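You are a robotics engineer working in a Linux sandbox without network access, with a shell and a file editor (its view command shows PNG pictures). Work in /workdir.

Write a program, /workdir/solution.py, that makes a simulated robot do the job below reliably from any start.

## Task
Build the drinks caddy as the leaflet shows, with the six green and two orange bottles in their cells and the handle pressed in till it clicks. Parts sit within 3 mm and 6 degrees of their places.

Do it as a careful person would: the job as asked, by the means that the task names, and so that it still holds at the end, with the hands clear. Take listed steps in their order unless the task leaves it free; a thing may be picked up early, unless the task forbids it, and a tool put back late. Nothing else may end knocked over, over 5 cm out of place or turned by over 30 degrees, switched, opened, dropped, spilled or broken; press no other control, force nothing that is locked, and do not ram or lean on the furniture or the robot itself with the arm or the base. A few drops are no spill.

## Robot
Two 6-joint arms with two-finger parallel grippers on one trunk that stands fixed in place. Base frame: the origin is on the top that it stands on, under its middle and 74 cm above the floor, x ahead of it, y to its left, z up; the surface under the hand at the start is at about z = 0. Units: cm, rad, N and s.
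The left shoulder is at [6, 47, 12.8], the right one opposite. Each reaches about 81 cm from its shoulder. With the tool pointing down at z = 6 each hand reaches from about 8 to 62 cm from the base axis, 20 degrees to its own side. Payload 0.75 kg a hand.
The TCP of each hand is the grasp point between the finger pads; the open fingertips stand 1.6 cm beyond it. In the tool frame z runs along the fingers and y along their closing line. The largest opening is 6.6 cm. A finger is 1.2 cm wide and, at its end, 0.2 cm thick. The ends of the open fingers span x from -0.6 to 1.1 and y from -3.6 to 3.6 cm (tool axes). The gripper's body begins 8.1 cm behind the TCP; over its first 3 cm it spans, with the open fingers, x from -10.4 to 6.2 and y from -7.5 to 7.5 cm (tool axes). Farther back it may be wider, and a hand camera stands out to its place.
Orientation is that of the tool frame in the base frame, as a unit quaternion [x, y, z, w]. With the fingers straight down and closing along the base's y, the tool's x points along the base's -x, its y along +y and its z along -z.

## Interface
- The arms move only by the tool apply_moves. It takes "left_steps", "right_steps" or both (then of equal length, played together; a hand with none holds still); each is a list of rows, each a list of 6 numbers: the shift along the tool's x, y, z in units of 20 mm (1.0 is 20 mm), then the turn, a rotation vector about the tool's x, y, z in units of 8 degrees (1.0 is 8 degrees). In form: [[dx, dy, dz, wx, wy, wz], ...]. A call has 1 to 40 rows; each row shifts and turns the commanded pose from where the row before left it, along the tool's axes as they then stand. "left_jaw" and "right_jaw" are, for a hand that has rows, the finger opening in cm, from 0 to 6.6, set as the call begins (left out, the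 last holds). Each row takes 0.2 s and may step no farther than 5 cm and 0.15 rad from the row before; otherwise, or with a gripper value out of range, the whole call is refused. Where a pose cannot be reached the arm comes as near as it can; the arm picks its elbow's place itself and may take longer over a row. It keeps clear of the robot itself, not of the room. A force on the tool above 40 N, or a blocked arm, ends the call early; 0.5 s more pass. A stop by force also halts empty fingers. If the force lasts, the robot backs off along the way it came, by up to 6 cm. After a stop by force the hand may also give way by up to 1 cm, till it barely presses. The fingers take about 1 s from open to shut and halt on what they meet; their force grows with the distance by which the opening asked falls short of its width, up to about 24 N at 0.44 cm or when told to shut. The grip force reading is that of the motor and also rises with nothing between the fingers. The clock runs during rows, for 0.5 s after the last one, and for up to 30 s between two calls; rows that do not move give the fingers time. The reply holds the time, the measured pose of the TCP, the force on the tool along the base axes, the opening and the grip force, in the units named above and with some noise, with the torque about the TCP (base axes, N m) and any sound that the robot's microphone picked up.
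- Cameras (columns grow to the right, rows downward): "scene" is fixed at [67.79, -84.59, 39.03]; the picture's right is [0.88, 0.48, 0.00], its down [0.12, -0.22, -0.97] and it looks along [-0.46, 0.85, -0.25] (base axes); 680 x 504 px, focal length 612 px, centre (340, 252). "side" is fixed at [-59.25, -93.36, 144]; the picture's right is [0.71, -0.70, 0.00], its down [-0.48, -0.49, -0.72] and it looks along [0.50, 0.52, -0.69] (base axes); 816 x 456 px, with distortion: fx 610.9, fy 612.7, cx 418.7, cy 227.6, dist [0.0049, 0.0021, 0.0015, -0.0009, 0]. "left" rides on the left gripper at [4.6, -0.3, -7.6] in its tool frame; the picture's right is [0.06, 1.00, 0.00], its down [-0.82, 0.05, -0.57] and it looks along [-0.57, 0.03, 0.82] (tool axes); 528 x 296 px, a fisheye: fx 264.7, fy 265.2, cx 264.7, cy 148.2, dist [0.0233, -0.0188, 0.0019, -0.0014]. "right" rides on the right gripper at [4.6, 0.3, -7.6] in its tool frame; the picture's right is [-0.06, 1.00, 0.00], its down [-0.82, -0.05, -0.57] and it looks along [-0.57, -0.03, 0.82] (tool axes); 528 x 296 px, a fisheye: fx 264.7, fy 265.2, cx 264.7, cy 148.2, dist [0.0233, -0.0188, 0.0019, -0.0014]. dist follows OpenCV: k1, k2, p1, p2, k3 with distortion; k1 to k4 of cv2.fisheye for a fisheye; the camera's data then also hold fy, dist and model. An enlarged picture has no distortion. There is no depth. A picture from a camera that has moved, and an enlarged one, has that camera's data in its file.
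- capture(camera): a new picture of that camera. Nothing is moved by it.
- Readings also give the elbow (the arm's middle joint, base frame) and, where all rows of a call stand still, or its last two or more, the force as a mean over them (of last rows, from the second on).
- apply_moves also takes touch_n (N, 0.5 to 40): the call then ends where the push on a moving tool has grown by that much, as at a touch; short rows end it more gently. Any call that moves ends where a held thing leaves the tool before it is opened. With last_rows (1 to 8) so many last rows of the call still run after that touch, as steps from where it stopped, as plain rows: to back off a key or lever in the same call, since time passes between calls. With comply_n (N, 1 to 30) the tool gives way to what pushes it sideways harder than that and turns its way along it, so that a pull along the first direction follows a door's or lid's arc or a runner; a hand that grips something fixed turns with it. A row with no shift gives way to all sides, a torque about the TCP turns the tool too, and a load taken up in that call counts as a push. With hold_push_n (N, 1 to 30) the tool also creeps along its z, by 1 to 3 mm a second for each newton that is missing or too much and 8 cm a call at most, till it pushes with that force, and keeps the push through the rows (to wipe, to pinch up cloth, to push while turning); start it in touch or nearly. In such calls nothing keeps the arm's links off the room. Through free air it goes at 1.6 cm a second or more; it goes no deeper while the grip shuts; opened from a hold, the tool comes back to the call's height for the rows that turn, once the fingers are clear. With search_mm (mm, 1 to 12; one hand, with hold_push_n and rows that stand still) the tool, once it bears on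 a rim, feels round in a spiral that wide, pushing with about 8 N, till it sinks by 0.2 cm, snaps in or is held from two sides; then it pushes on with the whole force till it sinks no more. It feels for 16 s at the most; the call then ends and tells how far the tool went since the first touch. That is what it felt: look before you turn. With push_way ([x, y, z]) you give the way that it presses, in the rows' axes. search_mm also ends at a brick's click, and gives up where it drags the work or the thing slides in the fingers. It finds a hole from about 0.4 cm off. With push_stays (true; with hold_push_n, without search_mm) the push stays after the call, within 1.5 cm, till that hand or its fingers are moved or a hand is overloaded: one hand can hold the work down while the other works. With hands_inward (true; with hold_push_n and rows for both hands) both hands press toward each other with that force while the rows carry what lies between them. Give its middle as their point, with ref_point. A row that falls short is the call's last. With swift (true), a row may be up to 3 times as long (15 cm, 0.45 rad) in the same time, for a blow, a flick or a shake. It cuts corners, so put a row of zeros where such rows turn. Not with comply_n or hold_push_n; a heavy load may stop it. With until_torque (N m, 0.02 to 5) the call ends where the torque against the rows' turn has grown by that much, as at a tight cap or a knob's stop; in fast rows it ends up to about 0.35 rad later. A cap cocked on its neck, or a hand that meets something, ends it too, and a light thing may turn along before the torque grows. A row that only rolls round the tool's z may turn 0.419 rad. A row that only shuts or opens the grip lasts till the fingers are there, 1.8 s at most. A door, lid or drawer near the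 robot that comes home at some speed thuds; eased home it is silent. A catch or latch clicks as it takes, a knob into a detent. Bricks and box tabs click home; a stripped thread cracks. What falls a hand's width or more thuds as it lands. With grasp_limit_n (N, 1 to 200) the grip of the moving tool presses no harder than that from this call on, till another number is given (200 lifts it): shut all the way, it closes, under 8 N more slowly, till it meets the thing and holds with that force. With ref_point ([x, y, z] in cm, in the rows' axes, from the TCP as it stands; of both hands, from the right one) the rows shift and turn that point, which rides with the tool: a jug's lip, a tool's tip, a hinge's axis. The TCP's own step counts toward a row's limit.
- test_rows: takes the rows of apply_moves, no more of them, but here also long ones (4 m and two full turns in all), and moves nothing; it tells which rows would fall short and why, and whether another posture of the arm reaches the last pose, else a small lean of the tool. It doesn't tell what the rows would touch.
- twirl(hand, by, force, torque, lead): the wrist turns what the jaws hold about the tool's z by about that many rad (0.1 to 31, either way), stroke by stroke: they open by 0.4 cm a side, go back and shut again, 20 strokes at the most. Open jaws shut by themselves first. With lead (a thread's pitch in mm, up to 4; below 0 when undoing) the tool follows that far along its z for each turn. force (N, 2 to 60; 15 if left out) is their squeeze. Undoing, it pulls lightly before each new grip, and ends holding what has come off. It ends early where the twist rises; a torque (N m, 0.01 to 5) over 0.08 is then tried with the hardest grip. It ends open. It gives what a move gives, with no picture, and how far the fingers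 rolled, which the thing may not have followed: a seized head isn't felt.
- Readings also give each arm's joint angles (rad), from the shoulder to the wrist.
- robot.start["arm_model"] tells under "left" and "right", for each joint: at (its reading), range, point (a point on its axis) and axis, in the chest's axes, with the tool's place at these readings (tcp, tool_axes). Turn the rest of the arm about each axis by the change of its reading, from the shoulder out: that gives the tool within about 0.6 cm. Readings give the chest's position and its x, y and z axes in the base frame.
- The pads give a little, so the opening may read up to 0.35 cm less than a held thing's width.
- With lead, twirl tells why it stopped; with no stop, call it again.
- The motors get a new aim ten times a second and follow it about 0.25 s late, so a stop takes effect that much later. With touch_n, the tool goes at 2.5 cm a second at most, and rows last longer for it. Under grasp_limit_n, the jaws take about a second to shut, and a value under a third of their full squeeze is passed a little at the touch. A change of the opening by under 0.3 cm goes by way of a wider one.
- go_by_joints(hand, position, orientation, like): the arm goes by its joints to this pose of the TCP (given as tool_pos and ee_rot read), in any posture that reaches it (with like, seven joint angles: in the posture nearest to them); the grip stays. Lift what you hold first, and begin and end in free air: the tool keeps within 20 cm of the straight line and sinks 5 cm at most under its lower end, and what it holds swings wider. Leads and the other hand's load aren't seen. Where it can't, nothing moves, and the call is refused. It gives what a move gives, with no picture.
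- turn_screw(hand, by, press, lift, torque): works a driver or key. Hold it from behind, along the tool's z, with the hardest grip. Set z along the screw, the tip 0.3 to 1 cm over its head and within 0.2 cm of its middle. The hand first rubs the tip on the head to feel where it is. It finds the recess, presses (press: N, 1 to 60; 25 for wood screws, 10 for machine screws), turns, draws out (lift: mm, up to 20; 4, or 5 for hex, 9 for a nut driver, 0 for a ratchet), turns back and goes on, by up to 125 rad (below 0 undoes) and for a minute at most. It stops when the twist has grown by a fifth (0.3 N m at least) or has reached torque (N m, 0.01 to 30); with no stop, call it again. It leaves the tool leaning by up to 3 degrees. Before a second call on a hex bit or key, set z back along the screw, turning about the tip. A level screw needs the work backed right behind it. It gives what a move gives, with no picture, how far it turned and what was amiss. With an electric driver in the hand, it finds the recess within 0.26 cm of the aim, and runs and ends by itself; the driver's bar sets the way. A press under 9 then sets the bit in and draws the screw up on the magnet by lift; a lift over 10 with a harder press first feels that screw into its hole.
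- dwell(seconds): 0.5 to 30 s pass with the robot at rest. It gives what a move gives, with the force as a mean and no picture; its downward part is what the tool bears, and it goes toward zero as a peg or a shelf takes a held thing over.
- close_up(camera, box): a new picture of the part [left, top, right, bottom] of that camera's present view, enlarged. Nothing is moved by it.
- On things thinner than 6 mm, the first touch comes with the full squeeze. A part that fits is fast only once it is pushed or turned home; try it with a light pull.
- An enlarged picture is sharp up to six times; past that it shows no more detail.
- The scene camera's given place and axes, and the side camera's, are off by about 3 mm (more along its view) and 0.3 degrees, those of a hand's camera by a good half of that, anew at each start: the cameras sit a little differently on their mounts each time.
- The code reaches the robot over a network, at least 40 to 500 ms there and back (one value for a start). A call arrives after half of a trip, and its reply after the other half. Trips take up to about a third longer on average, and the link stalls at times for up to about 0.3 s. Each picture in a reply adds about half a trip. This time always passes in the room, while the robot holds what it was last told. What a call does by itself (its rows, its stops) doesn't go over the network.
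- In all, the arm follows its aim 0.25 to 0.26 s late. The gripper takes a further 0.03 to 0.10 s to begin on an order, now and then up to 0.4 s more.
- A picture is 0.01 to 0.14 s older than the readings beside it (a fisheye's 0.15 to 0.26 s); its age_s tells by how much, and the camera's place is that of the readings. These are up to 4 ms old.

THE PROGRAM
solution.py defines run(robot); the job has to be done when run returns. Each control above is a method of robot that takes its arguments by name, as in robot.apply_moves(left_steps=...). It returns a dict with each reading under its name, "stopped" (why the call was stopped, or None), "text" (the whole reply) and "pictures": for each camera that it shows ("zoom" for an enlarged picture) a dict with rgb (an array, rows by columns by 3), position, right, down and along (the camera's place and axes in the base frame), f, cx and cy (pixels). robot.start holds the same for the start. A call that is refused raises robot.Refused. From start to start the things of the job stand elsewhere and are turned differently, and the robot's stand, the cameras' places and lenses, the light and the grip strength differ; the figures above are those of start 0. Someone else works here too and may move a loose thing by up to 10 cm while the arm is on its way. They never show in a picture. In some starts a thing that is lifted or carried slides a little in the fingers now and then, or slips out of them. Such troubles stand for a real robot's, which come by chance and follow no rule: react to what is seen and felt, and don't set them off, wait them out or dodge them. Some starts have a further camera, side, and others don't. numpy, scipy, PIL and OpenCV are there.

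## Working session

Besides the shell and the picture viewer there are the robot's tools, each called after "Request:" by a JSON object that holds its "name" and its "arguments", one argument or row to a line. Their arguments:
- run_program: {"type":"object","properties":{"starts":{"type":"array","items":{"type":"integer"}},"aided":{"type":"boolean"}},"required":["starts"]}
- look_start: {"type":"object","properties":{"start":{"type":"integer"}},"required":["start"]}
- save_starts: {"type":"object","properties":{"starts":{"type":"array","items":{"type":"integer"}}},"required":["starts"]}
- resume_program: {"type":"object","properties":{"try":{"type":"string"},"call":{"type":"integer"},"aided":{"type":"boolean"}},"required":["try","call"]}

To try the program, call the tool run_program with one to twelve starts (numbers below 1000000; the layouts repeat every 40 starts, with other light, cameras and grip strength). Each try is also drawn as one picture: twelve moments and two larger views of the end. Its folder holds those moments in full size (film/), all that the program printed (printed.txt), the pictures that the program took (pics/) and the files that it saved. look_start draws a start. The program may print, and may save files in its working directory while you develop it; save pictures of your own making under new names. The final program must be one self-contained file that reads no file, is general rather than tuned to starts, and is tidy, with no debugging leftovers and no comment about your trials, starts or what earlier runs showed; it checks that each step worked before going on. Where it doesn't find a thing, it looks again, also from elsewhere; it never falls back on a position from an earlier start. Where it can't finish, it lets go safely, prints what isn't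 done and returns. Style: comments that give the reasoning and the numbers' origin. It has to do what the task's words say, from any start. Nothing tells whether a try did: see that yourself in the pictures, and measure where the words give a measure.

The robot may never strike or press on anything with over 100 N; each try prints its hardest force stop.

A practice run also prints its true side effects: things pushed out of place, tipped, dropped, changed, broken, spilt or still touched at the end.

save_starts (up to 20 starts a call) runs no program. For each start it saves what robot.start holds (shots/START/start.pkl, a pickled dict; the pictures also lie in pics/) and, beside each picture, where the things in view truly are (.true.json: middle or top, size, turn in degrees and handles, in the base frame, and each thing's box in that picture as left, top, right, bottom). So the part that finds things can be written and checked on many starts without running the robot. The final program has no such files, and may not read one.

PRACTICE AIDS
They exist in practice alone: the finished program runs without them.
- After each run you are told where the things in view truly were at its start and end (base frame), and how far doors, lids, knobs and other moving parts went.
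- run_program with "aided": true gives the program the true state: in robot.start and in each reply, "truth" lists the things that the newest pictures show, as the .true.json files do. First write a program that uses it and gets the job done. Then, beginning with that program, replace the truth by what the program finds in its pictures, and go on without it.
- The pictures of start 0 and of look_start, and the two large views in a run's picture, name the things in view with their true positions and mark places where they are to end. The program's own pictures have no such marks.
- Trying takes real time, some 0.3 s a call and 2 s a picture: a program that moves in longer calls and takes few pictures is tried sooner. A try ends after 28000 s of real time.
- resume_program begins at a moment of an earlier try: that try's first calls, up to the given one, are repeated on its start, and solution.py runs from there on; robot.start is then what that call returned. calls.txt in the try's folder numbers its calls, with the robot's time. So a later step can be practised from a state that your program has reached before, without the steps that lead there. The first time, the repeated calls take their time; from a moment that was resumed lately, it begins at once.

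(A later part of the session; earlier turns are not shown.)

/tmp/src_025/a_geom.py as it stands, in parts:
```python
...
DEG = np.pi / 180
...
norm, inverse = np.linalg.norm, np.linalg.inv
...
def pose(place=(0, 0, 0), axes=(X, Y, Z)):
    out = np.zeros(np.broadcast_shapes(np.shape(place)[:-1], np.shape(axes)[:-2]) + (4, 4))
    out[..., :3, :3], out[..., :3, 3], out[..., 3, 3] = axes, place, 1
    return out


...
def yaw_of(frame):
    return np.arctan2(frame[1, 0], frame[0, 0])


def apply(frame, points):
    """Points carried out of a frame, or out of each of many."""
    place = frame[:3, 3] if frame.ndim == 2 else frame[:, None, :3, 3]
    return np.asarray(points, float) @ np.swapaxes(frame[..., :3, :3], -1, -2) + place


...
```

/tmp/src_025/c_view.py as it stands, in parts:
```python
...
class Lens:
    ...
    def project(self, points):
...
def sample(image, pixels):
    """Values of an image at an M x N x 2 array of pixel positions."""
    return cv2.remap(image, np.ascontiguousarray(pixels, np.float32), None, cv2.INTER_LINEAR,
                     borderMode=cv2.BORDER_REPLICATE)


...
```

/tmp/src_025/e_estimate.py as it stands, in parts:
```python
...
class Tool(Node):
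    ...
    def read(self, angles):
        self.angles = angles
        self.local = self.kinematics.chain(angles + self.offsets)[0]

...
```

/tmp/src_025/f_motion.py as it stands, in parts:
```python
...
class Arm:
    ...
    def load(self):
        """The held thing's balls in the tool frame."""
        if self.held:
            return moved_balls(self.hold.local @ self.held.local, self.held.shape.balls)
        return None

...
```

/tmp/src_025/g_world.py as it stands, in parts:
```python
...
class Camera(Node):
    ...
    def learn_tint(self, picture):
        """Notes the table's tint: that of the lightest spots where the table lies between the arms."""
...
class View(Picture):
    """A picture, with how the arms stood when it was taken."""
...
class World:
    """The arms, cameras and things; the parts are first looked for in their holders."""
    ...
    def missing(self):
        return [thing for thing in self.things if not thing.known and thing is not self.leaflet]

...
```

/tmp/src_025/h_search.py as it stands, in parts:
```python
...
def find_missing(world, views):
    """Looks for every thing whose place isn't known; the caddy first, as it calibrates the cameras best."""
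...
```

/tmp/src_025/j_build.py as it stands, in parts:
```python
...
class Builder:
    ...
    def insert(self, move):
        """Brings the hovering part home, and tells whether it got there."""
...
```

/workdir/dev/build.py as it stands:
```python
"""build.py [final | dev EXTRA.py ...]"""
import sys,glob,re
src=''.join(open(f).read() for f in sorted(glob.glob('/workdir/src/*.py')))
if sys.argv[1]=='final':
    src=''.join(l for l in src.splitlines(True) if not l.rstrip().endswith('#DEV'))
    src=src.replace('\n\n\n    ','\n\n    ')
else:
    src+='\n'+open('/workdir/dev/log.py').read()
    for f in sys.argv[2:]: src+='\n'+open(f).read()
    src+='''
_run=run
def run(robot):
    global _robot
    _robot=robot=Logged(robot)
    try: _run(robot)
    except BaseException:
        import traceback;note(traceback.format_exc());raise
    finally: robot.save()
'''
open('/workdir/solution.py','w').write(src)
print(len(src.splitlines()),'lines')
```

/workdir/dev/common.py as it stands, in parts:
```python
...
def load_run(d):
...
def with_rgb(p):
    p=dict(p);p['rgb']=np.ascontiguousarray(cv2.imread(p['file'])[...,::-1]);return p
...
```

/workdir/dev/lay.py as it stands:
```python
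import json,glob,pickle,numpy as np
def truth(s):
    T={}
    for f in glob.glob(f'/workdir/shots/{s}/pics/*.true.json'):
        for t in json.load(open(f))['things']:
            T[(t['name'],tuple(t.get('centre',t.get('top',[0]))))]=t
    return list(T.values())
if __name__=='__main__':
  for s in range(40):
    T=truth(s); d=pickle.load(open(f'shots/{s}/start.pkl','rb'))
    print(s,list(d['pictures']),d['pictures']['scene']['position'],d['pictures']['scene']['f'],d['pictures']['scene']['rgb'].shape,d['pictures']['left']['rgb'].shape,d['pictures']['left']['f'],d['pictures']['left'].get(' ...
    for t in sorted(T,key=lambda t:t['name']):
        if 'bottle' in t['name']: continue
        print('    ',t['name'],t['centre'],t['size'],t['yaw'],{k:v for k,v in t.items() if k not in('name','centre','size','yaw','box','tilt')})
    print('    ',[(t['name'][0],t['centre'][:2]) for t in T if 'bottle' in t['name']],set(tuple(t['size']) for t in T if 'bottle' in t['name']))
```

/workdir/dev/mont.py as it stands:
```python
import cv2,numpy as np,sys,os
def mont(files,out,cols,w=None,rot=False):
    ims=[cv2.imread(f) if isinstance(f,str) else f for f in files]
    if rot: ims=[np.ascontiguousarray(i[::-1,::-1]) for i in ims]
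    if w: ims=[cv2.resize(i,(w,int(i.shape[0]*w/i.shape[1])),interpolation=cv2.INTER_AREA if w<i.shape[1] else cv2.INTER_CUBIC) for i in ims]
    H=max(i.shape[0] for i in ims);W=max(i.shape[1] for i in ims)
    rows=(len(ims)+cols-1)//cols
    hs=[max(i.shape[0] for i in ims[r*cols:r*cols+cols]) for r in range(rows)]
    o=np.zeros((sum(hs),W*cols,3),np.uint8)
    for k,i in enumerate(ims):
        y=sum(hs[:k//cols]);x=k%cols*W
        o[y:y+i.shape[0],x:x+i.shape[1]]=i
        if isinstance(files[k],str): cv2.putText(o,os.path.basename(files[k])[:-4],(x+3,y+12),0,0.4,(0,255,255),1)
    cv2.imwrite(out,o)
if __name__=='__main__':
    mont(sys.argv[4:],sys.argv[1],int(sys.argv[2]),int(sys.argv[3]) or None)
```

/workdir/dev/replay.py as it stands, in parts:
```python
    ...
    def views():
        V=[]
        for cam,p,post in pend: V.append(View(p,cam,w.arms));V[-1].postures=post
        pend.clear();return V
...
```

```bash
cd /workdir && sed -n 1,200p src/h_search.py; grep -n "def leaflet_shape" -A16 src/b_shapes.py
```

```text
# --------------------------------------------------------------------------
# Finding things: colours seen from many sides suggest places on the table,
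# and a place is believed once the thing's outline fits there
# --------------------------------------------------------------------------

# A grid of 1 cm over the whole table, and the space above it up to the top of the handle.
TABLE_GRID = np.stack(np.meshgrid(np.arange(-4.0, 84), np.arange(-72.0, 80), 0.0, indexing="ij"), -1)[:, :, 0]
SPACE = TABLE_GRID[:, :, None] + np.arange(22)[:, None] * Z
# Support is the share of an outline that lies on edges: 0.45 to 0.9 for true ones, up to about 0.3 for false ones.
GOOD_SUPPORT, FAIR_SUPPORT = 0.4, 0.33
FEWEST_POINTS = 20              # an outline with fewer points in view fits almost anywhere


def unexplained(world, view, colour):
    """A view's map of a colour, less the known things that have it."""
    suits = view.colours[colour].copy()
    with world.as_in(view):
        for thing in world.known():
            if thing.shape.colour == colour:
                balls = moved_balls(inverse(view.camera.pose) @ thing.pose, thing.shape.balls)
                balls = balls[balls[:, 2] > balls[:, 3]]
                radii = view.lens.focus[0] * (balls[:, 3] + 0.4) / norm(balls[:, :3], axis=1)
                for pixel, radius in zip(view.lens.project(balls[:, :3]), radii):
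                    cv2.circle(suits, pixel.round().astype(int).tolist(), round(radius), 0, cv2.FILLED)
    return suits


def colour_evidence(world, maps, points):
    """Near 1 where the maps of all views show a colour at the points, below 0 where some show the bare table."""
    suits = bare = 0
    for view, colour_map in maps.items():
        with world.as_in(view):
            pixels = view.lens.project(apply(inverse(view.camera.pose), points))
        shown = view.lens.shows(pixels)
        suits = suits + shown * sample(colour_map, pixels)
        bare = bare + shown * sample(view.colours["table"], pixels)
    return (suits - 2 * bare) / (suits + 2 * bare + 1)


def likely_places(world, views, colour, points, weights, yaws):
    """Yields the poses on the table that give these points the most evidence of a colour, best first."""
    maps = {view: unexplained(world, view, colour) for view in views}
    layers = points[:, 2] // 3
    scores = np.zeros((len(yaws),) + TABLE_GRID.shape[:2])
    reach = int(norm(points[:, :2], axis=1).max()) + 1.5
    for layer in np.unique(layers):
        mine = layers == layer
        evidence = colour_evidence(world, maps, TABLE_GRID + points[mine, 2].mean() * Z)
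        for score, yaw in zip(scores, yaws):
            x, y, _ = apply(flat_pose(0, 0, yaw), points[mine]).T
            kernel = np.histogram2d(x, y, np.arange(-reach, reach + 1), weights=weights[mine])[0]
            score += cv2.filter2D(evidence, -1, kernel / np.abs(weights).sum(), borderType=cv2.BORDER_CONSTANT)
    while scores.max() > 0.1:
        best, row, column = np.unravel_index(scores.argmax(), scores.shape)
        x, y, _ = TABLE_GRID[row, column]
        note('  place', colour, x, y, yaws[best] / DEG, scores.max())  #DEV
        yield flat_pose(x, y, yaws[best])
        alike = np.abs(wrap(yaws - yaws[best])) < 25 * DEG
        scores[alike[:, None, None] & (norm(TABLE_GRID - (x, y, 0), axis=2) < 3.5)] = -1


def refine(world, views, things):
    """Fits things to views, the plainest sight first. Gives the outlines' mean support."""
    sights = [(world.sight(view, thing), view, thing) for view in views for thing in things]
    found, total = 0.0, 10.0            # a few points alone prove nothing
    for count, view, thing in sorted(sights, key=lambda sight: -sight[0]):
        match = world.match(view, thing) if count >= FEWEST_POINTS else None
        if match:
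            found, total = found + match.support * match.count, total + match.count
            keep('match', view.camera.name, thing.name, match.support, match.count)  #DEV
            if match.support > GOOD_SUPPORT:
                world.accept(view, thing, match)
    return found / total


def best_fit(world, views, things, guesses, possible=lambda: True):
    """Fits things from each of some guesses, keeps the best fit, and tells whether there was one.

    A guess is a function that sets up the filter, and the support that it needs.
    A later one is believed only where it fits clearly better.
    """
    before = after = world.estimator.snapshot()
    best = 0.0
    for guess, needed in guesses:
        world.estimator.restore(before)
        guess()
        support = refine(world, views, things)
        note('  fit', things[0].name, guess.func.__name__, support, things[0].pose[:3, 3], things[0].pose[:3, 2])  #DEV
        if support > max(needed, best + 0.06) and possible():
            best, after = support, world.estimator.snapshot()
    world.estimator.restore(after)
    return after is not before


def find(world, views, missing):
    """Finds things of one kind that stand on the table, with what they hold."""
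    shape, contents = missing[0].shape, world.contents(missing[0])
    points = np.vstack([shape.balls[:, :3]] + [apply(part.local, part.shape.balls[:, :3])
                                               for part in contents if part.shape.colour == shape.colour])
    # Of the turns that look the same, a thing that was seen before keeps the nearest.
    yaws = yaw_of(missing[0].pose) + np.arange(-shape.period / 2, shape.period / 2, 6 * DEG)
    places = likely_places(world, views, shape.colour, points, np.ones(len(points)), yaws)
    failures = 0

    def is_free(frame):
        others = world.known([world.leaflet, missing[0], *contents])
        return not any(thing.overlaps(apply(frame, points)) for thing in others)

    for place in filter(is_free, places):
        guess = functools.partial(missing[0].put, place, standing(1.2, 5 * DEG))      # as far as colours can tell
        if best_fit(world, views, missing[:1] + contents, [(guess, FAIR_SUPPORT)], lambda: is_free(missing[0].pose)):
            missing.pop(0)
        else:
            failures += 1
        if not missing or failures == 6:
            break


def find_leaflet(world, views):
    """The leaflet is only an obstacle, so its colour places it well enough: white, with table before and beside it."""
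    sheet = [(19.3 * (z / 26.5 - 0.5), y, z) for y in range(-20, 21) for z in (1, 4)]
    around = [(-11.5, y, 0) for y in range(-20, 21)] + [(x, y, 0) for x in range(-10, 0) for y in (-25, -23, 23)]
    weights = np.r_[np.ones(len(sheet)), -np.ones(len(around))]
    places = likely_places(world, views, "white", np.array(sheet + around), weights, np.arange(-9, 10, 3) * DEG)
    place = next(places, None)
    if place is not None:
        world.leaflet.put(place, standing(0, 0))


def find_missing(world, views):
    """Looks for every thing whose place isn't known; the caddy first, as it calibrates the cameras best."""
    for things in ([world.caddy], [world.stand], [world.rack], world.greens, world.oranges):
        if not all(thing.placed for thing in things):
            find(world, views, [thing for thing in things if not thing.placed])
    if not world.leaflet.known:
        find_leaflet(world, views)


def edge_evidence(world, views, colours, points):
    """For each point a matrix M, such that d M d tells how plainly the views show an unknown edge there along d."""
    total = 0
    for view in views:
        counts = cv2.dilate(np.max([view.colours[colour] for colour in colours], axis=0), np.ones((3, 3)))
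        with world.as_in(view):
            frame = view.camera.pose
            for thing in world.known([world.leaflet]):
                for pixel in world.trace(view, thing).pixels:
                    cv2.circle(counts, pixel.round().astype(int).tolist(), 3, 0, cv2.FILLED)
        local = apply(inverse(frame), points)
        # Directions in the picture are complex numbers; squared, they are the same for both senses of an edge.
        down, right = np.gradient(np.log(view.rgb[..., 2] + 0.2 * view.bright))
        squared = counts * (right - 1j * down) ** 2 / (right ** 2 + down ** 2 + 0.02 ** 2)
        blur = 0.5 * view.lens.focus[0] / np.median(norm(local, axis=1))        # half a step of the grid
        found = ndimage.map_coordinates(blur * ndimage.gaussian_filter(squared, blur),
                                        view.lens.project(local).T[::-1], order=0)
        # The picture's two axes, turned to stand square to each point's ray.
        rays, axes = unit(local), X + 1j * Y
        axes = (axes - (rays + Z) * (rays @ axes / (1.001 + rays[:, 2]))[:, None]) @ frame[:3, :3].T
        total = total - np.einsum("n,nk,nl->nkl", found, axes, axes).real
    return total / len(views)


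def spread_out(points, count):
    """The indices of so many of the points, each as far as can be from those before it."""
    chosen = [0]
    while len(chosen) < min(count, len(points)):
        chosen.append(cdist(points, points[chosen]).min(1).argmax())
    return chosen


class Evidence:
    """Where in the space over the table the views show a part's colours and edges that nothing known explains."""

    def __init__(self, world, views, part):
        shape, eyes = part.shape, itertools.product((-50, 50), repeat=3)
        outline = functools.reduce(Outline.__add__, (shape.outline(shape.middle + eye) for eye in eyes))
        self.outline = outline[spread_out(outline.points, 70)]
        self.inner = shape.balls[spread_out(shape.balls, 25), :3]
        colours = set(outline.colour)
        maps = {view: np.max([unexplained(world, view, colour) for colour in colours], axis=0) for view in views}
        self.colour = colour_evidence(world, maps, SPACE.reshape(len(SPACE), -1, 3)).reshape(SPACE.shape[:3])
        self.near = near = ndimage.maximum_filter(self.colour, 5) >= min(0.3, self.colour.max())
        self.colour[near] -= ramp(world.gaps(np.pad(SPACE[near], ((0, 0), (0, 1))), NO_BALLS, floor=False), 0.6, 0)
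        # What falls comes to rest low down, and mostly near to where it was last known to be.
        self.colour -= 0.03 * SPACE[..., 2] + 0.004 * norm(SPACE - part.pose[:3, 3], axis=3)
        self.edges = np.zeros(SPACE.shape + (3,))
        self.edges[near] = edge_evidence(world, views, colours, SPACE[near])

    @staticmethod
    def cells(points):
        indices = np.clip(np.rint(points - SPACE[0, 0, 0]).astype(int), 0, np.array(SPACE.shape[:3]) - 1)
        return tuple(np.moveaxis(indices, -1, 0))

    def draw(self, rng, count):
        """Random poses, each with an edge of the shape along one that shows; half lie about flat, as is likeliest."""
        strengths, directions = (values[..., -1] for values in np.linalg.eigh(self.edges[self.near]))
        odds = np.tanh(4 * strengths) ** 2 * np.exp(4 * self.colour[self.near]) + 1e-9
        spots = rng.choice(len(odds), count, p=odds / odds.sum())
244:def leaflet_shape():
245-    """A sheet 42 wide on a wedge 19.3 deep and 26.5 high that rises along x, as a flight of steps."""
246-    return BoxShape([box((19.3 * (share - 0.5), 9.65), (-21, 21), (26.5 * share, 26.5 * (share + 1 / 12)),
247-                         "white", drawn=False) for share in np.arange(12) / 12])
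```

```bash
cd /workdir && grep -n "place white" runs/027_start292/notes.txt; grep -h "place white" runs/0{1,2}*/notes.txt | awk '{print $4,$5,$6,$7}' | sort | awk '{printf "%s | ", $0}'; python3 - <<'E'
import sys;sys.path.insert(0,'dev')
from common import *
K=pickle.load(open('runs/027_start292/kept.pkl','rb'))
S=[k for k in K if 'state' in k[:2]]
s=S[0];print([x for x in s if isinstance(x,(str,int))])
for n,k,p in [x for x in s if isinstance(x,list)][0]: print(n,k,p[:3,3],round(yaw_of(p)/DEG))
E
```

```text
39:[32]   place white 57.00 -2.00 3.00 0.35
57.00 -2.00 3.00 0.35 | 57.00 -2.00 3.00 0.36 | 58.00 39.00 0.00 0.59 | 58.00 40.00 0.00 0.58 | 61.00 52.00 -3.00 0.54 | 62.00 48.00 6.00 0.57 | 62.00 48.00 6.00 0.58 | 62.00 48.00 6.00 0.59 | 62.00 48.00 6.00 0.61 | 63.00 43.00 0.00 0.55 | 63.00 43.00 0.00 0.59 | 64.00 40.00 0.00 0.55 | 64.00 40.00 3.00 0.56 | 64.00 42.00 -3.00 0.57 | 64.00 42.00 -3.00 0.58 | 64.00 43.00 -3.00 0.58 | 65.00 38.00 0.00 0.45 | 65.00 38.00 0.00 0.47 | 65.00 41.00 -3.00 0.57 | 65.00 43.00 0.00 0.54 | 65.00 43.00 0.00 0.56 | 65.00 43.00 0.00 0.59 | 65.00 43.00 3.00 0.54 | 65.00 43.00 3.00 0.54 | 65.00 43.00 3.00 0.55 | 65.00 53.00 -3.00 0.52 | 65.00 53.00 -3.00 0.55 | 65.00 53.00 -3.00 0.56 | 65.00 53.00 -3.00 0.56 | 65.00 53.00 -3.00 0.59 | 66.00 38.00 0.00 0.58 | 66.00 38.00 3.00 0.38 | 66.00 38.00 3.00 0.58 | 67.00 32.00 3.00 0.56 | 67.00 47.00 -6.00 0.49 | 67.00 47.00 -6.00 0.49 | 67.00 51.00 3.00 0.38 | 67.00 51.00 3.00 0.46 | 67.00 53.00 3.00 0.40 | 68.00 32.00 3.00 0.58 | 68.00 33.00 3.00 0.59 | 68.00 35.00 -3.00 0.57 | 68.00 36.00 -3.00 0.57 | 68.00 36.00 -3.00 0.57 | 68.00 51.00 3.00 0.40 | 68.00 52.00 3.00 0.37 | 68.00 52.00 3.00 0.41 | 68.00 53.00 0.00 0.53 | 68.00 53.00 3.00 0.55 | 69.00 31.00 3.00 0.52 | 69.00 31.00 3.00 0.54 |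 69.00 31.00 3.00 0.54 | 69.00 32.00 3.00 0.52 | 69.00 35.00 -3.00 0.58 | 69.00 35.00 -3.00 0.59 | 69.00 37.00 -3.00 0.60 | 69.00 38.00 -3.00 0.61 | 69.00 43.00 -3.00 0.54 | 69.00 43.00 -3.00 0.58 | 69.00 43.00 0.00 0.36 | 69.00 43.00 0.00 0.36 | 69.00 43.00 0.00 0.44 | 69.00 43.00 3.00 0.37 | 69.00 44.00 -3.00 0.60 | 69.00 48.00 -3.00 0.48 | 69.00 49.00 -3.00 0.50 | 69.00 49.00 -3.00 0.51 | 69.00 53.00 -3.00 0.55 | 69.00 53.00 -3.00 0.58 | 69.00 53.00 3.00 0.51 | 70.00 34.00 -3.00 0.61 | 70.00 34.00 -3.00 0.61 | 70.00 38.00 3.00 0.47 | 70.00 41.00 3.00 0.55 | 70.00 41.00 3.00 0.55 | 70.00 46.00 0.00 0.56 | 70.00 47.00 3.00 0.52 | 70.00 51.00 -3.00 0.40 | 70.00 51.00 0.00 0.37 | 70.00 51.00 0.00 0.59 | 70.00 51.00 3.00 0.54 | 70.00 51.00 3.00 0.57 | 71.00 31.00 -9.00 0.32 | 73.00 48.00 -9.00 0.33 | 80.00 -4.00 0.00 0.56 | 80.00 -5.00 0.00 0.56 | 80.00 -50.00 0.00 0.54 | 80.00 -51.00 -3.00 0.56 | 80.00 -51.00 -3.00 0.57 | 83.00 -5.00 -9.00 0.39 | 83.00 -5.00 -9.00 0.40 | 83.00 -6.00 -9.00 0.40 | [32, 'state', 'survey']
caddy True [24.94  7.7  -0.03] -12
divider holder True [45.6  37.23  0.01] -88
handle holder True [50.19  2.89  0.02] -91
handle True [50.19  2.85  0.83] -91
long divider True [54.61 37.54  0.82] -88
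short divider True [36.63 36.83  0.81] -88
short divider True [42.64 37.08  0.8 ] -88
short divider True [48.64 37.29  0.81] -88
green bottle True [ 22.8  -32.93   0.  ] -8
green bottle True [ 32.61 -27.4   -0.01] -8
green bottle True [ 68.14 -17.81   0.  ] -8
green bottle True [ 59.02 -22.31  -0.  ] -8
green bottle True [ 59.2  -40.85  -0.01] -8
green bottle True [ 51.19 -19.6    0.  ] -8
orange bottle True [  7.92 -32.67   0.  ] -8
orange bottle True [ 38.41 -13.75   0.01] -8
leaflet True [57. -2.  0.] 3
```

```bash
cd /workdir && python3 dev/build.py final >/dev/null; grep "place white" runs/0{1,2}*/notes.txt | awk '$4>71 || $5<25 || $7<0.42 {print $1,$4,$5,$6,$7}' | sed 's/runs\///; s/\/notes.txt:\[[0-9]*\]//' | awk '{printf "%s | ", $0}'; echo; sed -n '/^def tints/,/^class Trace/p' src/c_view.py; sed -n 175,249p src/g_world.py
```

```text
012_start0 68.00 51.00 3.00 0.40 | 012_start1 80.00 -51.00 -3.00 0.56 | 013_start0 67.00 53.00 3.00 0.40 | 013_start1 80.00 -51.00 -3.00 0.57 | 016_start83 83.00 -6.00 -9.00 0.40 | 017_start129 80.00 -4.00 0.00 0.56 | 017_start130 69.00 43.00 3.00 0.37 | 017_start132 71.00 31.00 -9.00 0.32 | 017_start137 66.00 38.00 3.00 0.38 | 018_start163 83.00 -5.00 -9.00 0.39 | 018_start169 80.00 -5.00 0.00 0.56 | 018_start170 69.00 43.00 0.00 0.36 | 019_start180 70.00 51.00 0.00 0.37 | 020_start170 69.00 43.00 0.00 0.36 | 020_start172 57.00 -2.00 3.00 0.36 | 021_start200 67.00 51.00 3.00 0.38 | 021_start219 68.00 52.00 3.00 0.41 | 021_start220 73.00 48.00 -9.00 0.33 | 022_start243 83.00 -5.00 -9.00 0.40 | 022_start249 80.00 -50.00 0.00 0.54 | 024_start275 70.00 51.00 -3.00 0.40 | 024_start299 68.00 52.00 3.00 0.37 | 027_start292 57.00 -2.00 3.00 0.35 | 
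def tints(rgb):
    """Log ratios red/green and green/blue, which shade and exposure leave alone."""
    logs = np.log(rgb + 6.0)
    return logs[..., :2] - logs[..., 1:]


class Picture:
    """A picture with maps of how well each pixel suits each colour."""

    def __init__(self, picture, table_tint):
        self.lens = Lens(picture)
        # Blur mixes amounts of light, which go about with the square of a pixel's value;
        # only in those terms does an edge stay where it is.
        self.light = cv2.GaussianBlur(np.asarray(picture["rgb"], np.float32) ** 2, (0, 0), 0.7)
        self.rgb = np.sqrt(self.light)
        grey = self.rgb.mean(2)
        self.bright = np.percentile(grey[::4, ::4], 92)
        # Tints count from the table's, which takes out the camera's colour cast.
        red, yellow = np.moveaxis(tints(self.rgb) - np.float32(table_tint), 2, 0)
        light = grey / self.bright
        # In these terms pale wood lies along rust = 0.03 and the caddy along rust = 0.18; orange
        # is as warm as the caddy's shaded parts, but lighter.
        warm, rust = red + yellow, red - 0.52 * yellow
        plain = ramp(np.abs(red), 0.2, 0.1)
        clipped = ramp(self.rgb[..., 0], 240, 253)      # a cap in bright light is redder than it shows
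        self.colours = {
            "green": ramp(-red, 0.12, 0.35),
            "orange": np.maximum(ramp(red + 0.1 * clipped, 0.2, 0.35) * ramp(warm * light, 0.18, 0.36),
                                 ramp(red, 0.5, 0.7)),
            "brown": ramp(rust, 0.05, 0.12) * ramp(warm, 0.08, 0.2) * ramp(warm * light, 0.55, 0.35),
            "wood": ramp(np.abs(rust - 0.03), 0.12, 0.06) * ramp(warm, 0.06, 0.16) * ramp(warm, 0.8, 0.6),
            "black": plain * ramp(light, 0.5, 0.32),
            "white": plain * ramp(light, 0.35, 0.5) * ramp(-warm, 0.05, 0.11),
            "table": plain * ramp(light, 0.35, 0.5) * ramp(np.abs(warm), 0.11, 0.05),
        }

    def edges_across(self, pixels, normals, outline, reach, stride):
        """Looks for edges along each normal, up to reach steps of stride pixels either way.

        Gives, for each point and step, how clear an edge there is (0 to 1) and its offset in pixels.
        """
        steps = np.arange(-reach - 2, reach + 3) * stride
        line = pixels[:, None] + steps[:, None] * normals[:, None]
        aside = normals[:, None, ::-1] * [1, -1] * max(stride, 1.2)
        light = self.light if stride <= 1 else cv2.GaussianBlur(self.light, (0, 0), 0.5 * stride)
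        left, middle, right = (sample(light, line + k * aside) for k in (-1, 0, 1))
        profile = (left + middle + right) / 3
        slope = norm(profile[:, 2:] - profile[:, :-2], axis=2)
        # A stripe is no step but a narrow peak, plainest in blue.
        stripe = outline.kind[:, None] == STRIPE
        peaks = cv2.morphologyEx(cv2.blur(profile[..., 2], (3, 1)), cv2.MORPH_TOPHAT, np.ones((1, 13)))
        slope = np.where(stripe, 2 * peaks[:, 1:-1], slope)
        before, here, after = slope[:, :-2], slope[:, 1:-1], slope[:, 2:]
        peak = (here >= before) & (here > after)
        offsets = steps[2:-2] + stride * peak * (before - after) / np.minimum(2 * (before + after) - 4 * here, -1e-6)
        # Clear means a step of a tenth in brightness, running the way the model's edge runs.
        level = np.sqrt(norm(profile[:, 2:-2], axis=2)) + 1
        contrast = (here / (2 * level * (level + 0.23 * self.bright))) ** 2
        crossing = norm(left - right, axis=2)[:, 2:-2] / (here + 1e-6)
        clear = peak * contrast / (contrast + 0.045 ** 2) * ramp(crossing, 0.9, 0.4)
        for colour in set(outline.colour):
            mine = outline.colour == colour
            suits = sample(self.colours[colour], line[mine])
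            inside = np.maximum(suits[:, :-4], suits[:, 1:-3])
            outside = np.maximum(suits[:, 4:], suits[:, 3:-1])
            clear[mine] *= 0.1 + 0.9 * np.choose(outline.kind[mine, None],
                                                 (np.minimum(inside, outside), inside, suits.max(1, keepdims=True)))
        return clear, offsets


class Trace:
        """Whether a thing could have come to rest as it is: not in the air, sunk into something, or on its head."""
        gap = self.gaps(moved_balls(thing.pose, thing.shape.balls), NO_BALLS, [thing]).min()
        return -0.7 < gap < 1.0 and thing.pose[2, 2] > -0.7

    def hidden(self, eye, points, balls, but=()):
        """Which points the balls or the things hide from an eye."""
        centres, radii = balls[:, :3] - eye, balls[:, 3] + 0.1
        outside = norm(centres, axis=1) > radii
        along = unit(points - eye) @ centres[outside].T
        hidden = ((along > np.sqrt(((centres ** 2).sum(1) - radii ** 2)[outside]))
                  & (along < norm(points - eye, axis=1)[:, None])).any(1)
        for thing in self.known(but):
            back = inverse(thing.pose)
            hidden[~hidden] = thing.shape.hides(apply(back, eye), apply(back, points[~hidden]))
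        return hidden

    def shoot(self, camera, points=None):
        """A new view; if points are given, enlarged round them, and None if they are out of sight."""
        box = None
        if points is not None:
            local = apply(inverse(camera.pose), points)
            pixels = camera.lens.project(local)
            seen = camera.lens.shows(pixels) & ~self.hidden(camera.pose[:3, 3], points, self.robot_balls(), self.things)
            if not seen.any():
                return None
            box = camera.lens.box_round(pixels[seen], 3.5 * camera.lens.focus[0] / np.median(norm(local[seen], axis=1)))
        if box:
            picture = self.robot.close_up(camera=camera.name, box=box)["pictures"]["zoom"]
        else:
            picture = self.robot.capture(camera=camera.name)["pictures"][camera.name]
        return View(picture, camera, [arm.tool.angles for arm in self.arms])

    @contextlib.contextmanager
    def as_in(self, view):
        """Reckons, for a while, with the arms where they were for an earlier view."""
        now = [arm.tool.angles for arm in self.arms]
        for arm, angles in zip(self.arms, view.postures):
            arm.tool.read(angles)
        try:
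            yield
        finally:
            for arm, angles in zip(self.arms, now):
                arm.tool.read(angles)

    def hider(self, camera, thing):
        """A function that tells which points of a thing are hidden from a camera."""
        eye, frame, balls = camera.pose[:3, 3], thing.pose, self.robot_balls()
        return lambda points: self.hidden(eye, apply(frame, points), balls, [thing])

    def trace(self, view, thing):
        with self.as_in(view):
            return Trace(view.lens, thing.shape, inverse(view.camera.pose) @ thing.pose, self.hider(view.camera, thing))

    def sight(self, view, thing):
        """How many points of a thing's outline a view should show."""
        return len(self.trace(view, thing).pixels)

    def presence(self, view, thing):
        """How much of the thing's colour shows where it should be; 1 if too little of it is in sight to tell."""
        points = thing.shape.balls[:, :3]
        with self.as_in(view):
            pixels = view.lens.project(apply(inverse(view.camera.pose) @ thing.pose, points))
            seen = view.lens.shows(pixels) & ~self.hider(view.camera, thing)(points)
        seen &= sample(view.colours["black"], pixels[None])[0] < 0.5        # that would be the robot
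        return sample(view.colours[thing.shape.colour], pixels[None, seen]).mean() if seen.mean() > 0.4 else 1.0

    def match(self, view, thing):
        with self.as_in(view):
            placed, _, spread = self.estimator.relation(view.camera, thing)
            return match_outline(view, thing.shape, placed, spread + np.diag(evenly(0.02, 0.001) ** 2),
                                 self.hider(view.camera, thing))

    def accept(self, view, thing, match):
        with self.as_in(view):
            self.estimator.update(view.camera, thing, match)
```

```bash
cd /workdir && cat dev/log.py; cat dev/mont.py; ls dev; ls runs/*/log.pkl | wc -l; sed -n 1,36p runs/027_start292/calls.txt | awk '{printf "%s ",$4}'; ls runs/022_start243/pics | head -20 | tr '\n' ' '; df -h /workdir | tail -1
```

```text
import pickle as _pickle,time as _time
_notes=[];_kept=[];_robot=None
def note(*a):
    with np.printoptions(precision=2,suppress=True,linewidth=200):
        _notes.append('[%d] '%(len(_robot.log)-1 if _robot else 0)+' '.join('%.2f'%x if isinstance(x,(float,np.floating)) else str(x) for x in a))
def keep(*a): _kept.append((len(_robot.log)-1 if _robot else 0,)+a)
class Logged:
    """Development only: records every call and reply."""
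    def __init__(s,robot):
        s._r=robot;s.start=robot.start;s.Refused=robot.Refused;s.log=[('start',{},s._slim(robot.start))]
    def _slim(s,r):
        r=dict(r);r['pictures']={k:{a:b for a,b in v.items() if a!='rgb'} for k,v in r.get('pictures',{}).items()};return r
    def __getattr__(s,n):
        def f(**k):
            t=_time.time();r=getattr(s._r,n)(**k);s.log.append((n,k,dict(s._slim(r),wall=(t,_time.time()))));return r
        return f
    def save(s):
        _pickle.dump(s.log,open('log.pkl','wb'));_pickle.dump(_kept,open('kept.pkl','wb'));open('notes.txt','w').write('\n'.join(_notes)+'\n')
import cv2,numpy as np,sys,os
def mont(files,out,cols,w=None,rot=False):
    ims=[cv2.imread(f) if isinstance(f,str) else f for f in files]
    if rot: ims=[np.ascontiguousarray(i[::-1,::-1]) for i in ims]
    if w: ims=[cv2.resize(i,(w,int(i.shape[0]*w/i.shape[1])),interpolation=cv2.INTER_AREA if w<i.shape[1] else cv2.INTER_CUBIC) for i in ims]
    H=max(i.shape[0] for i in ims);W=max(i.shape[1] for i in ims)
    rows=(len(ims)+cols-1)//cols
    hs=[max(i.shape[0] for i in ims[r*cols:r*cols+cols]) for r in range(rows)]
    o=np.zeros((sum(hs),W*cols,3),np.uint8)
    for k,i in enumerate(ims):
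        y=sum(hs[:k//cols]);x=k%cols*W
        o[y:y+i.shape[0],x:x+i.shape[1]]=i
        if isinstance(files[k],str): cv2.putText(o,os.path.basename(files[k])[:-4],(x+3,y+12),0,0.4,(0,255,255),1)
    cv2.imwrite(out,o)
if __name__=='__main__':
    mont(sys.argv[4:],sys.argv[1],int(sys.argv[2]),int(sys.argv[3]) or None)
base0.py
bfit.py
bottleprof.py
build.py
bundle.py
bview.py
cal1.py
cal2.py
cal3.py
cal4.py
cal_006_start0.pkl
cal_006_start10.pkl
cal_006_start9.pkl
cells.py
colstat.py
common.py
det.py
dims.py
dims2.py
ed.py
evc.py
events.py
evs.py
f6.py
fall.py
fallsim.py
fr.py
ground.py
holds.py
jfit.py
jl.py
jreg.py
jump.py
lay.py
log.py
mkinject.py
mont.py
moved.py
mstat.py
ov.py
phases.py
pics.py
plan_view.py
plansim.py
ps.sh
reach.py
refind.py
replay.py
rp.sh
slips.py
states.py
stress.py
surv.py
t1.py
t2.py
t3.py
t4.py
t5.py
tol.py
x_probe.py
x_survey.py
106
go_by_joints apply_moves go_by_joints apply_moves apply_moves capture apply_moves capture apply_moves capture apply_moves capture apply_moves capture apply_moves capture apply_moves apply_moves capture apply_moves capture apply_moves capture apply_moves capture apply_moves capture apply_moves capture apply_moves capture capture apply_moves apply_moves capture close_up 000_left.json 000_left.png 000_right.json 000_right.png 000_scene.json 000_scene.png 000_side.json 000_side.png 009_left.json 009_left.png 011_left.json 011_left.png 014_left.json 014_left.png 016_left.json 016_left.png 019_left.json 019_left.png 022_left.json 022_left.png /dev/vda        252G   11G   71G  13% /
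```

```bash
cd /workdir && cat dev/surv.py dev/replay.py; ls runs/027_start292/pics | head -18 | grep png | tr '\n' ' '; python3 dev/mont.py /tmp/m.png 4 380 $(ls runs/027_start292/pics/*.png | sed -n 4,16p) $(ls runs/022_start243/pics/*scene.png | sed -n 2p) $(ls runs/022_start249/pics/*scene.png | sed -n 2p)  $(ls runs/021_start220/pics/*scene.png | sed -n 2p)
```

```text
from common import *
from lay import truth
class Fake:
    def __init__(s,start):
        s.start=dict(start);s.start['pictures']={k:with_rgb(v) for k,v in start['pictures'].items()}
TABLE=np.array([(x,y,0) for x in np.arange(10,62,2.) for y in np.arange(-46,48,2.)])
def table_tints(cam,p):
    lens=Lens(p);px=lens.project(apply(inverse(camera_pose(p)),TABLE));px=px[lens.shows(px)]
    rgb=sample(cv2.blur(np.float32(p['rgb']),(3,3)),px[None])[0];g=rgb.sum(1)
    return tints(rgb[g>0.8*np.percentile(g,90)])
def load(d,skip=()):
    L=load_run(d);w=World(Fake(L[0][2]));shots=[]
    for n,a,r in L[1:]:
        if n=='apply_moves':
            for arm in w.arms: arm.read(r)
        elif a['camera'] not in skip:
            p=with_rgb(list(r['pictures'].values())[0]);cam=w.cameras[a['camera']]
            if n=='capture': cam.table_tints.append(table_tints(cam,p))
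            shots.append((cam,p,[arm.tool.angles for arm in w.arms]))
    V=[]
    for cam,p,q in shots:
        for arm,x in zip(w.arms,q): arm.tool.read(x)
        V.append(View(p,cam,w.arms));V[-1].file=p['file']
    return w,V,truth(int(d.split('start')[1])%40)
def put_truth(w,T,s=0.1):
    g=lambda n:sorted([t for t in T if n in t['name']],key=lambda t:t['centre'][0])
    for n,things,z in(('drinks',[w.caddy],0),('divider holder',[w.rack],0),('caddy handle',[w.stand],0),('caddy handle',[w.handle],.8),('long',[w.long],.8),('short',w.shorts,.8),('lime',w.greens,0),('orange',w.oranges,0)):
        for t,th in zip(g(n),things): th.put(flat_pose(*t['centre'][:2],t['yaw']*DEG,z),standing(s,.01))
def overlay(w,v,things=None,k=1):
    im=cv2.imread(v.file)
    if k!=1: im=cv2.resize(im,None,fx=k,fy=k,interpolation=cv2.INTER_CUBIC)
    with w.as_in(v):
        for t in things or w.known([w.leaflet]): draw(im,v.lens,t.shape,inverse(v.camera.pose)@t.pose,w.hider(v.camera,t),k=k)
    return im
def calibrate(w,V,show=False):
    for things in([w.caddy],w.known()):
        for v in V:
            if v.camera.arm: v.camera.arm.tool.loosen(np.full(6,.002))
            o=[]
            for t in things:
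                m=w.match(v,t)
                if m:
                    o.append('%s %.2f/%d'%(t.name[:2]+t.name[-2:],m.support,m.count))
                    if m.support>.5 and m.count>40: w.accept(v,t,m)
            if show: print(os.path.basename(v.file),*o)
if __name__=='__main__':
    w,V,T=load(sys.argv[1]);put_truth(w,T);t=time.time();calibrate(w,V,True);print(time.time()-t)
    for c in w.cameras.values(): print(c.name,np.median(np.vstack(c.table_tints),0))
    mont([overlay(w,v) for v in V[:15]],'view/a.png',3,528)
"""replay.py RUN [k=v ...]: runs the filter again on a recorded try"""
from common import *
import common
def replay(run,a0=0,a1=.0005,fs=.2,fa=.005,fl=.5,f0=.005,verbose=1,last=1,dump=0):
    M=[];way={}
    L=load_run(run);Kp=pickle.load(open(run+'/kept.pkl','rb'));ST={k[0]:k for k in Kp if k[1]=='state'}
    class R: start=dict(L[0][2],pictures={k:with_rgb(v) for k,v in L[0][2]['pictures'].items()})
    b=Builder(R);w=b.world;A={a.side:a for a in w.arms};pend=[];part=None;out=[]
    def views():
        V=[]
        for cam,p,post in pend: V.append(View(p,cam,w.arms));V[-1].postures=post
        pend.clear();return V
    for i,(n,a,r) in enumerate(L):
        if n in('apply_moves','go_by_joints'):
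            arm=A[a.get('hand') or [k for k in a if k.endswith('steps')][0][:-6]];q=arm.tool.angles;jaw=a.get(arm.side+'_jaw',6.6)
            if jaw==0 and not arm.held:
                rel=inverse(arm.tool.pose)@part.pose;G=(flat_pose(0,0,np.arange(0,6.28,part.shape.period/(15 if 'bottle' in part.name else 1)))[:,None]@part.handling.grips).reshape(-1,4,4)
                D=rel@G;g=G[np.argmin(norm(D[:,:3,3],axis=1)+10*norm(turn_vector(D[:,:3,:3]),axis=1))]
                arm.hold.reset(twist_pose(twist_of(rel@g)*(1,0,1,0,1,0)),gripped(.15,.02),arm.tool);part.put(inverse(g),evenly(0,0),arm.hold);arm.held=part;k=0
            elif jaw>0 and arm.held:
                seat=min((s for ps,ss in b.steps() for s in ss if part in ps),key=lambda s:norm(s.pose[:3,3]-part.pose[:3,3]));arm.held=None
                if norm(seat.pose[:3,3]-part.pose[:3,3])<3: part.put(seat.local,(.1,.1,.05,.015,.015,.005),w.caddy)
                else: part.put(flat_pose(*part.pose[:2,3],0),standing(.4,0))
            [x.read(r) for x in w.arms];arm.tool.parent.fade(np.exp(-f0-abs(q-arm.tool.angles).max()/fl),evenly(fs,fa));arm.tool.loosen(np.full(6,a0+a1*np.sqrt(min(abs(q-arm.tool.angles).max(),1))))
        elif r['pictures'] and i:
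            cam=w.cameras[a['camera']];p=with_rgb(list(r['pictures'].values())[0])
            if i<=min(ST): cam.learn_tint(p)
            pend.append((cam,p,[x.tool.angles for x in w.arms]))
        if n=='apply_moves': d=arm.tool.angles-q;way[arm.side]=np.clip(way.get(arm.side,0)+d/.004,-1,1)
        if dump and i-1 in ST:
            for v in V:
                for t in (w.caddy,w.rack,w.stand,w.handle,*w.greens,*w.oranges):
                    if t.parent and not(t is w.handle and t.parent is w.stand): continue
                    snap=w.estimator.snapshot();t.loosen(evenly(.15,.005));m=w.match(v,t);w.estimator.restore(snap);c=v.camera
                    if m and m.support>.55 and m.count>(70 if 'bottle' not in t.name else 35):
                        M.append(dict(i=i-1,what=what,k=k if what[0]=='l' else 0,cam=c.name,t=w.things.index(t),placed=m.placed,info=m.information,pull=m.pull,P=t.pose,C=c.local,sup=m.support,n=m.count,
                          **(dict(q=v.postures[w.arms.index(c.arm)],mass=masses[c.name],way=ways[c.name],off=c.arm.tool.offsets) if c.arm else {})))
        if i in ST:
            ways=dict(way);masses={a.side:a.held.handling.mass if a.held else 0 for a in w.arms}
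            what=ST[i][2];V=views()
            if what=='survey': find_missing(w,V);continue
            if what.startswith('before'):
                tip=apply(arm.tool.pose,5*Z);part=min((t for t in w.things if t.name==what[7:]),key=lambda t:t.shape.distance(apply(inverse(t.pose),tip)))
                f=lambda:part.pose[:3,:3]@apply(inverse(part.pose)@arm.tool.pose,5*Z);p0=f()
                refine(w,V,[t for t in(w.caddy,part.parent) if t]);s=track(w,V,part,part,(standing(.03,.002),standing(1.,.1)));p1=f()
                snap=w.estimator.snapshot();part.loosen((.5,.5,.5,.005,.005,.001));s2=refine(w,[v for v in V if v.camera.arm is arm],[part]);p2=f();w.estimator.restore(snap)
                out.append(('before',part.name[0],s,p1-p0,p2-p1))
                if verbose: print(i,arm.side[0],part.name[0],'%.2f'%s,p1-p0,'own %.2f'%s2,p2-p1,'sh',twist_of(shifted(arm.tool.parent.parent.pose,-arm.kinematics.shoulder))/evenly(1,DEG),'off',arm.tool.offsets/DEG)
            else:
                k+=1
                if k==4 and not last: continue
                f=lambda:(inverse(w.caddy.pose)@part.pose)[:3,3];p0=f()
                track(w,V,w.caddy,w.caddy,(standing(*np.array([1,1/12])*[.03,.01,.1,.2][min(k,4)-1]),));p1=f()
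                s=track(w,V,part,arm.hold,(gripped(.05,.01),gripped(.8,.15)));out.append(('load%d'%k,part.name[0],s,p1-p0,f()-p1))
                if verbose>2 or verbose>1 and k==1: print('   ',i,'%.2f'%s,p1-p0,f()-p1,f(),twist_of(arm.hold.local)/evenly(1,DEG))
    if dump: pickle.dump(M,open(run+'/matches.pkl','wb'))
    for key in sorted({(o[0],o[1] in 'go') for o in out}):
        O=[o for o in out if (o[0],o[1] in 'go')==key];rms=lambda j:np.sqrt(np.mean([o[j]**2 for o in O],0))
        print(key,len(O),'sup %.2f min %.2f'%(np.mean([o[2] for o in O]),min(o[2] for o in O)),rms(3),rms(4))
if __name__=='__main__': replay(sys.argv[1],**{k:float(v) for k,v in(a.split('=') for a in sys.argv[2:])})
000_left.png 000_right.png 000_scene.png 000_side.png 009_left.png 011_left.png 014_left.png 016_left.png 019_left.png 
```

View /tmp/m.png

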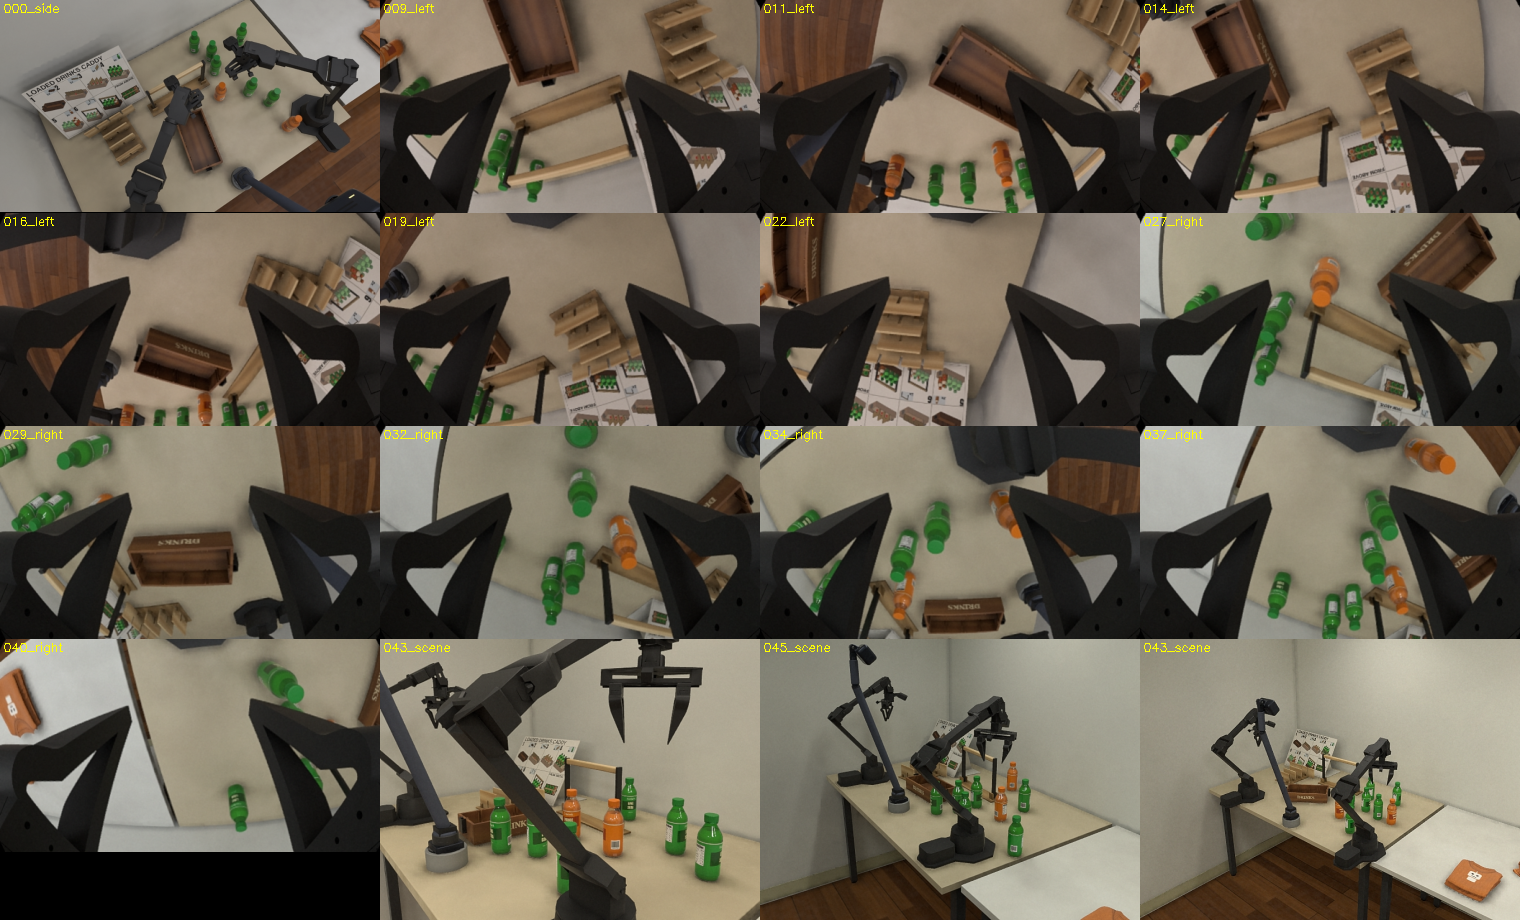

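```bash
cd /workdir && mkdir -p /tmp/sv && cat > dev/svcache.py <<'E'
"""svcache.py RUNS: replays the first survey of logged tries and caches the world; load() gives it back with the views."""
from common import *
import common
class R: pass
def shots_of(run,w=None):
    L=load_run(run);K=pickle.load(open(run+'/kept.pkl','rb'));n0=min(k[0] for k in K if k[1]=='state')
    fresh=w is None
    if fresh:
        r=R();r.start=dict(L[0][2],pictures={k:with_rgb(v) for k,v in L[0][2]['pictures'].items()});w=World(r)
    S=[]
    for n,a,r in L[1:n0+1]:
        if n in('apply_moves','go_by_joints'): [x.read(r) for x in w.arms]
        elif n=='capture':
            cam=w.cameras[a['camera']];p=with_rgb(r['pictures'][cam.name])
            if fresh: cam.learn_tint(p)
            S.append((p,cam,[x.tool.angles for x in w.arms]))
    V=[View(*s) for s in S]
    for v,s in zip(V,S): v.file=s[0]['file']
    return w,V
def load(name):
    return shots_of('runs/'+name,pickle.load(open('/tmp/sv/'+name,'rb')))
if __name__=='__main__':
  for run in sys.argv[1:]:
    try:
        w,V=shots_of(run);find_missing(w,V);w.robot=None
        for a in w.arms: a.robot=None
        pickle.dump(w,open('/tmp/sv/'+os.path.basename(run),'wb'))
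        if w.missing(): print(run,[t.name for t in w.missing()])
    except Exception as e: print(run,repr(e)[:100])
E
export OMP_NUM_THREADS=1; time (ls -d runs/0{15,16,17,18,19,20,21,22,24,27}_* | xargs -P2 -n10 python3 dev/svcache.py 2>&1 | head -20); ls /tmp/sv | wc -l
```

```text
runs/015_start6 ValueError('min() iterable argument is empty')
86
real	4m13.812s
user	7m33.785s
sys	0m3.590s
```

```bash
cd /workdir && cat > /tmp/rect.py <<'E'
import sys;sys.path.insert(0,'/workdir/dev')
from svcache import *
ims=[]
for name in sys.argv[1:]:
    w,V=load(name)
    y,s=np.meshgrid(np.linspace(25,-25,500),np.linspace(1.1,-0.1,394))
    P=apply(w.leaflet.pose,np.stack([19.3*(s-.5),y,26.5*s],-1).reshape(-1,3)).reshape(*y.shape,3)
    v=V[-1];px=v.lens.project(apply(inverse(v.camera.pose),P))
    im=sample(cv2.imread(v.file).astype(np.float32),px).astype(np.uint8)
    m=np.dstack([sample(v.colours[c],px) for c in('white','green','brown')]);m=(m*255).astype(np.uint8)
    for i in(im,m):
        for yy in range(-20,21,5): cv2.putText(i,str(yy),(int(250-yy*10)-8,390),0,.35,(0,255,255));cv2.line(i,(250-yy*10,370),(250-yy*10,380),(0,255,255))
        for z in range(0,27,4): r=int((1.1-z/26.5)/1.2*393);cv2.putText(i,'%d-'%z,(0,r+4),0,.35,(0,255,255))
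    ims+=[im,m];print(name,v.camera.name,w.leaflet.pose[:2,3],yaw_of(w.leaflet.pose)/DEG)
mont(ims[::2]+ims[1::2],'/tmp/m.png',len(ims)//2)
E
for n in $(ls /tmp/sv); do [ -f runs/$n/pics/000_side.json ] && python3 -c "
import json;p=json.load(open('runs/$n/pics/000_side.json'))['position']
if p[1]>0: print('$n',p,end=' | ')"; done; echo
```

```text
016_start105 [-15.21, 51.2, 107.56] | 016_start111 [-16.7, 48.65, 100.2] | 016_start83 [-23.13, 62.47, 88.86] | 016_start88 [-22.65, 63.56, 99.9] | 017_start127 [-26.16, 54.37, 102.15] | 017_start129 [-32.31, 56.8, 93.55] | 017_start132 [-23.12, 54.1, 96.07] | 017_start133 [3.76, 7.68, 118.09] | 017_start145 [-18.17, 48.4, 107.6] | 018_start160 [-20.59, 60.37, 107.21] | 018_start167 [1.06, 37.14, 120.31] | 018_start170 [-5.09, 53.49, 107.7] | 018_start171 [-5.41, 57.23, 108.37] | 018_start177 [-2.02, 7.8, 123.27] | 019_start180 [-17.56, 65.43, 106.31] | 019_start184 [-6.26, 47.75, 102.72] | 019_start186 [-14.27, 66.78, 101.46] | 019_start189 [-28.62, 63.56, 90.41] | 020_start167 [1.06, 37.14, 120.31] | 020_start170 [-5.09, 53.49, 107.7] | 020_start172 [-7.62, 49.11, 101.44] | 020_start178 [-12.55, 43.95, 104.32] | 020_start184 [-6.26, 47.75, 102.72] | 021_start204 [62.39, 59.35, 105.56] | 021_start210 [-19.19, 25.01, 151.01] | 021_start217 [7.47, 35.92, 118.96] | 021_start226 [-14.54, 67.32, 100.96] | 022_start204 [62.39, 59.35, 105.56] | 022_start241 [-36.04, 55.42, 93.98] | 022_start243 [-15.24, 57.15, 98.46] | 022_start247 [-27.1, 49.8, 104.01] | 022_start248 [10.09, 52.41, 117.3] | 022_start251 [-2.61, 55.8, 110.29] | 022_start253 [-21.29, 59.58, 94.45] | 024_start275 [2.43, 12.86, 125.16] | 024_start277 [-14.1, 52.54, 84.5] | 024_start279 [0.98, 22.62, 117.62] | 027_start292 [7.24, 20.58, 117.0] | 
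```

```bash
cd /workdir && python3 /tmp/rect.py 024_start277 024_start279 020_start178
```

```text
024_start277 side [68. 33.] 3.0
024_start279 side [70. 38.] 3.0
020_start178 side [70. 34.] -3.0
```

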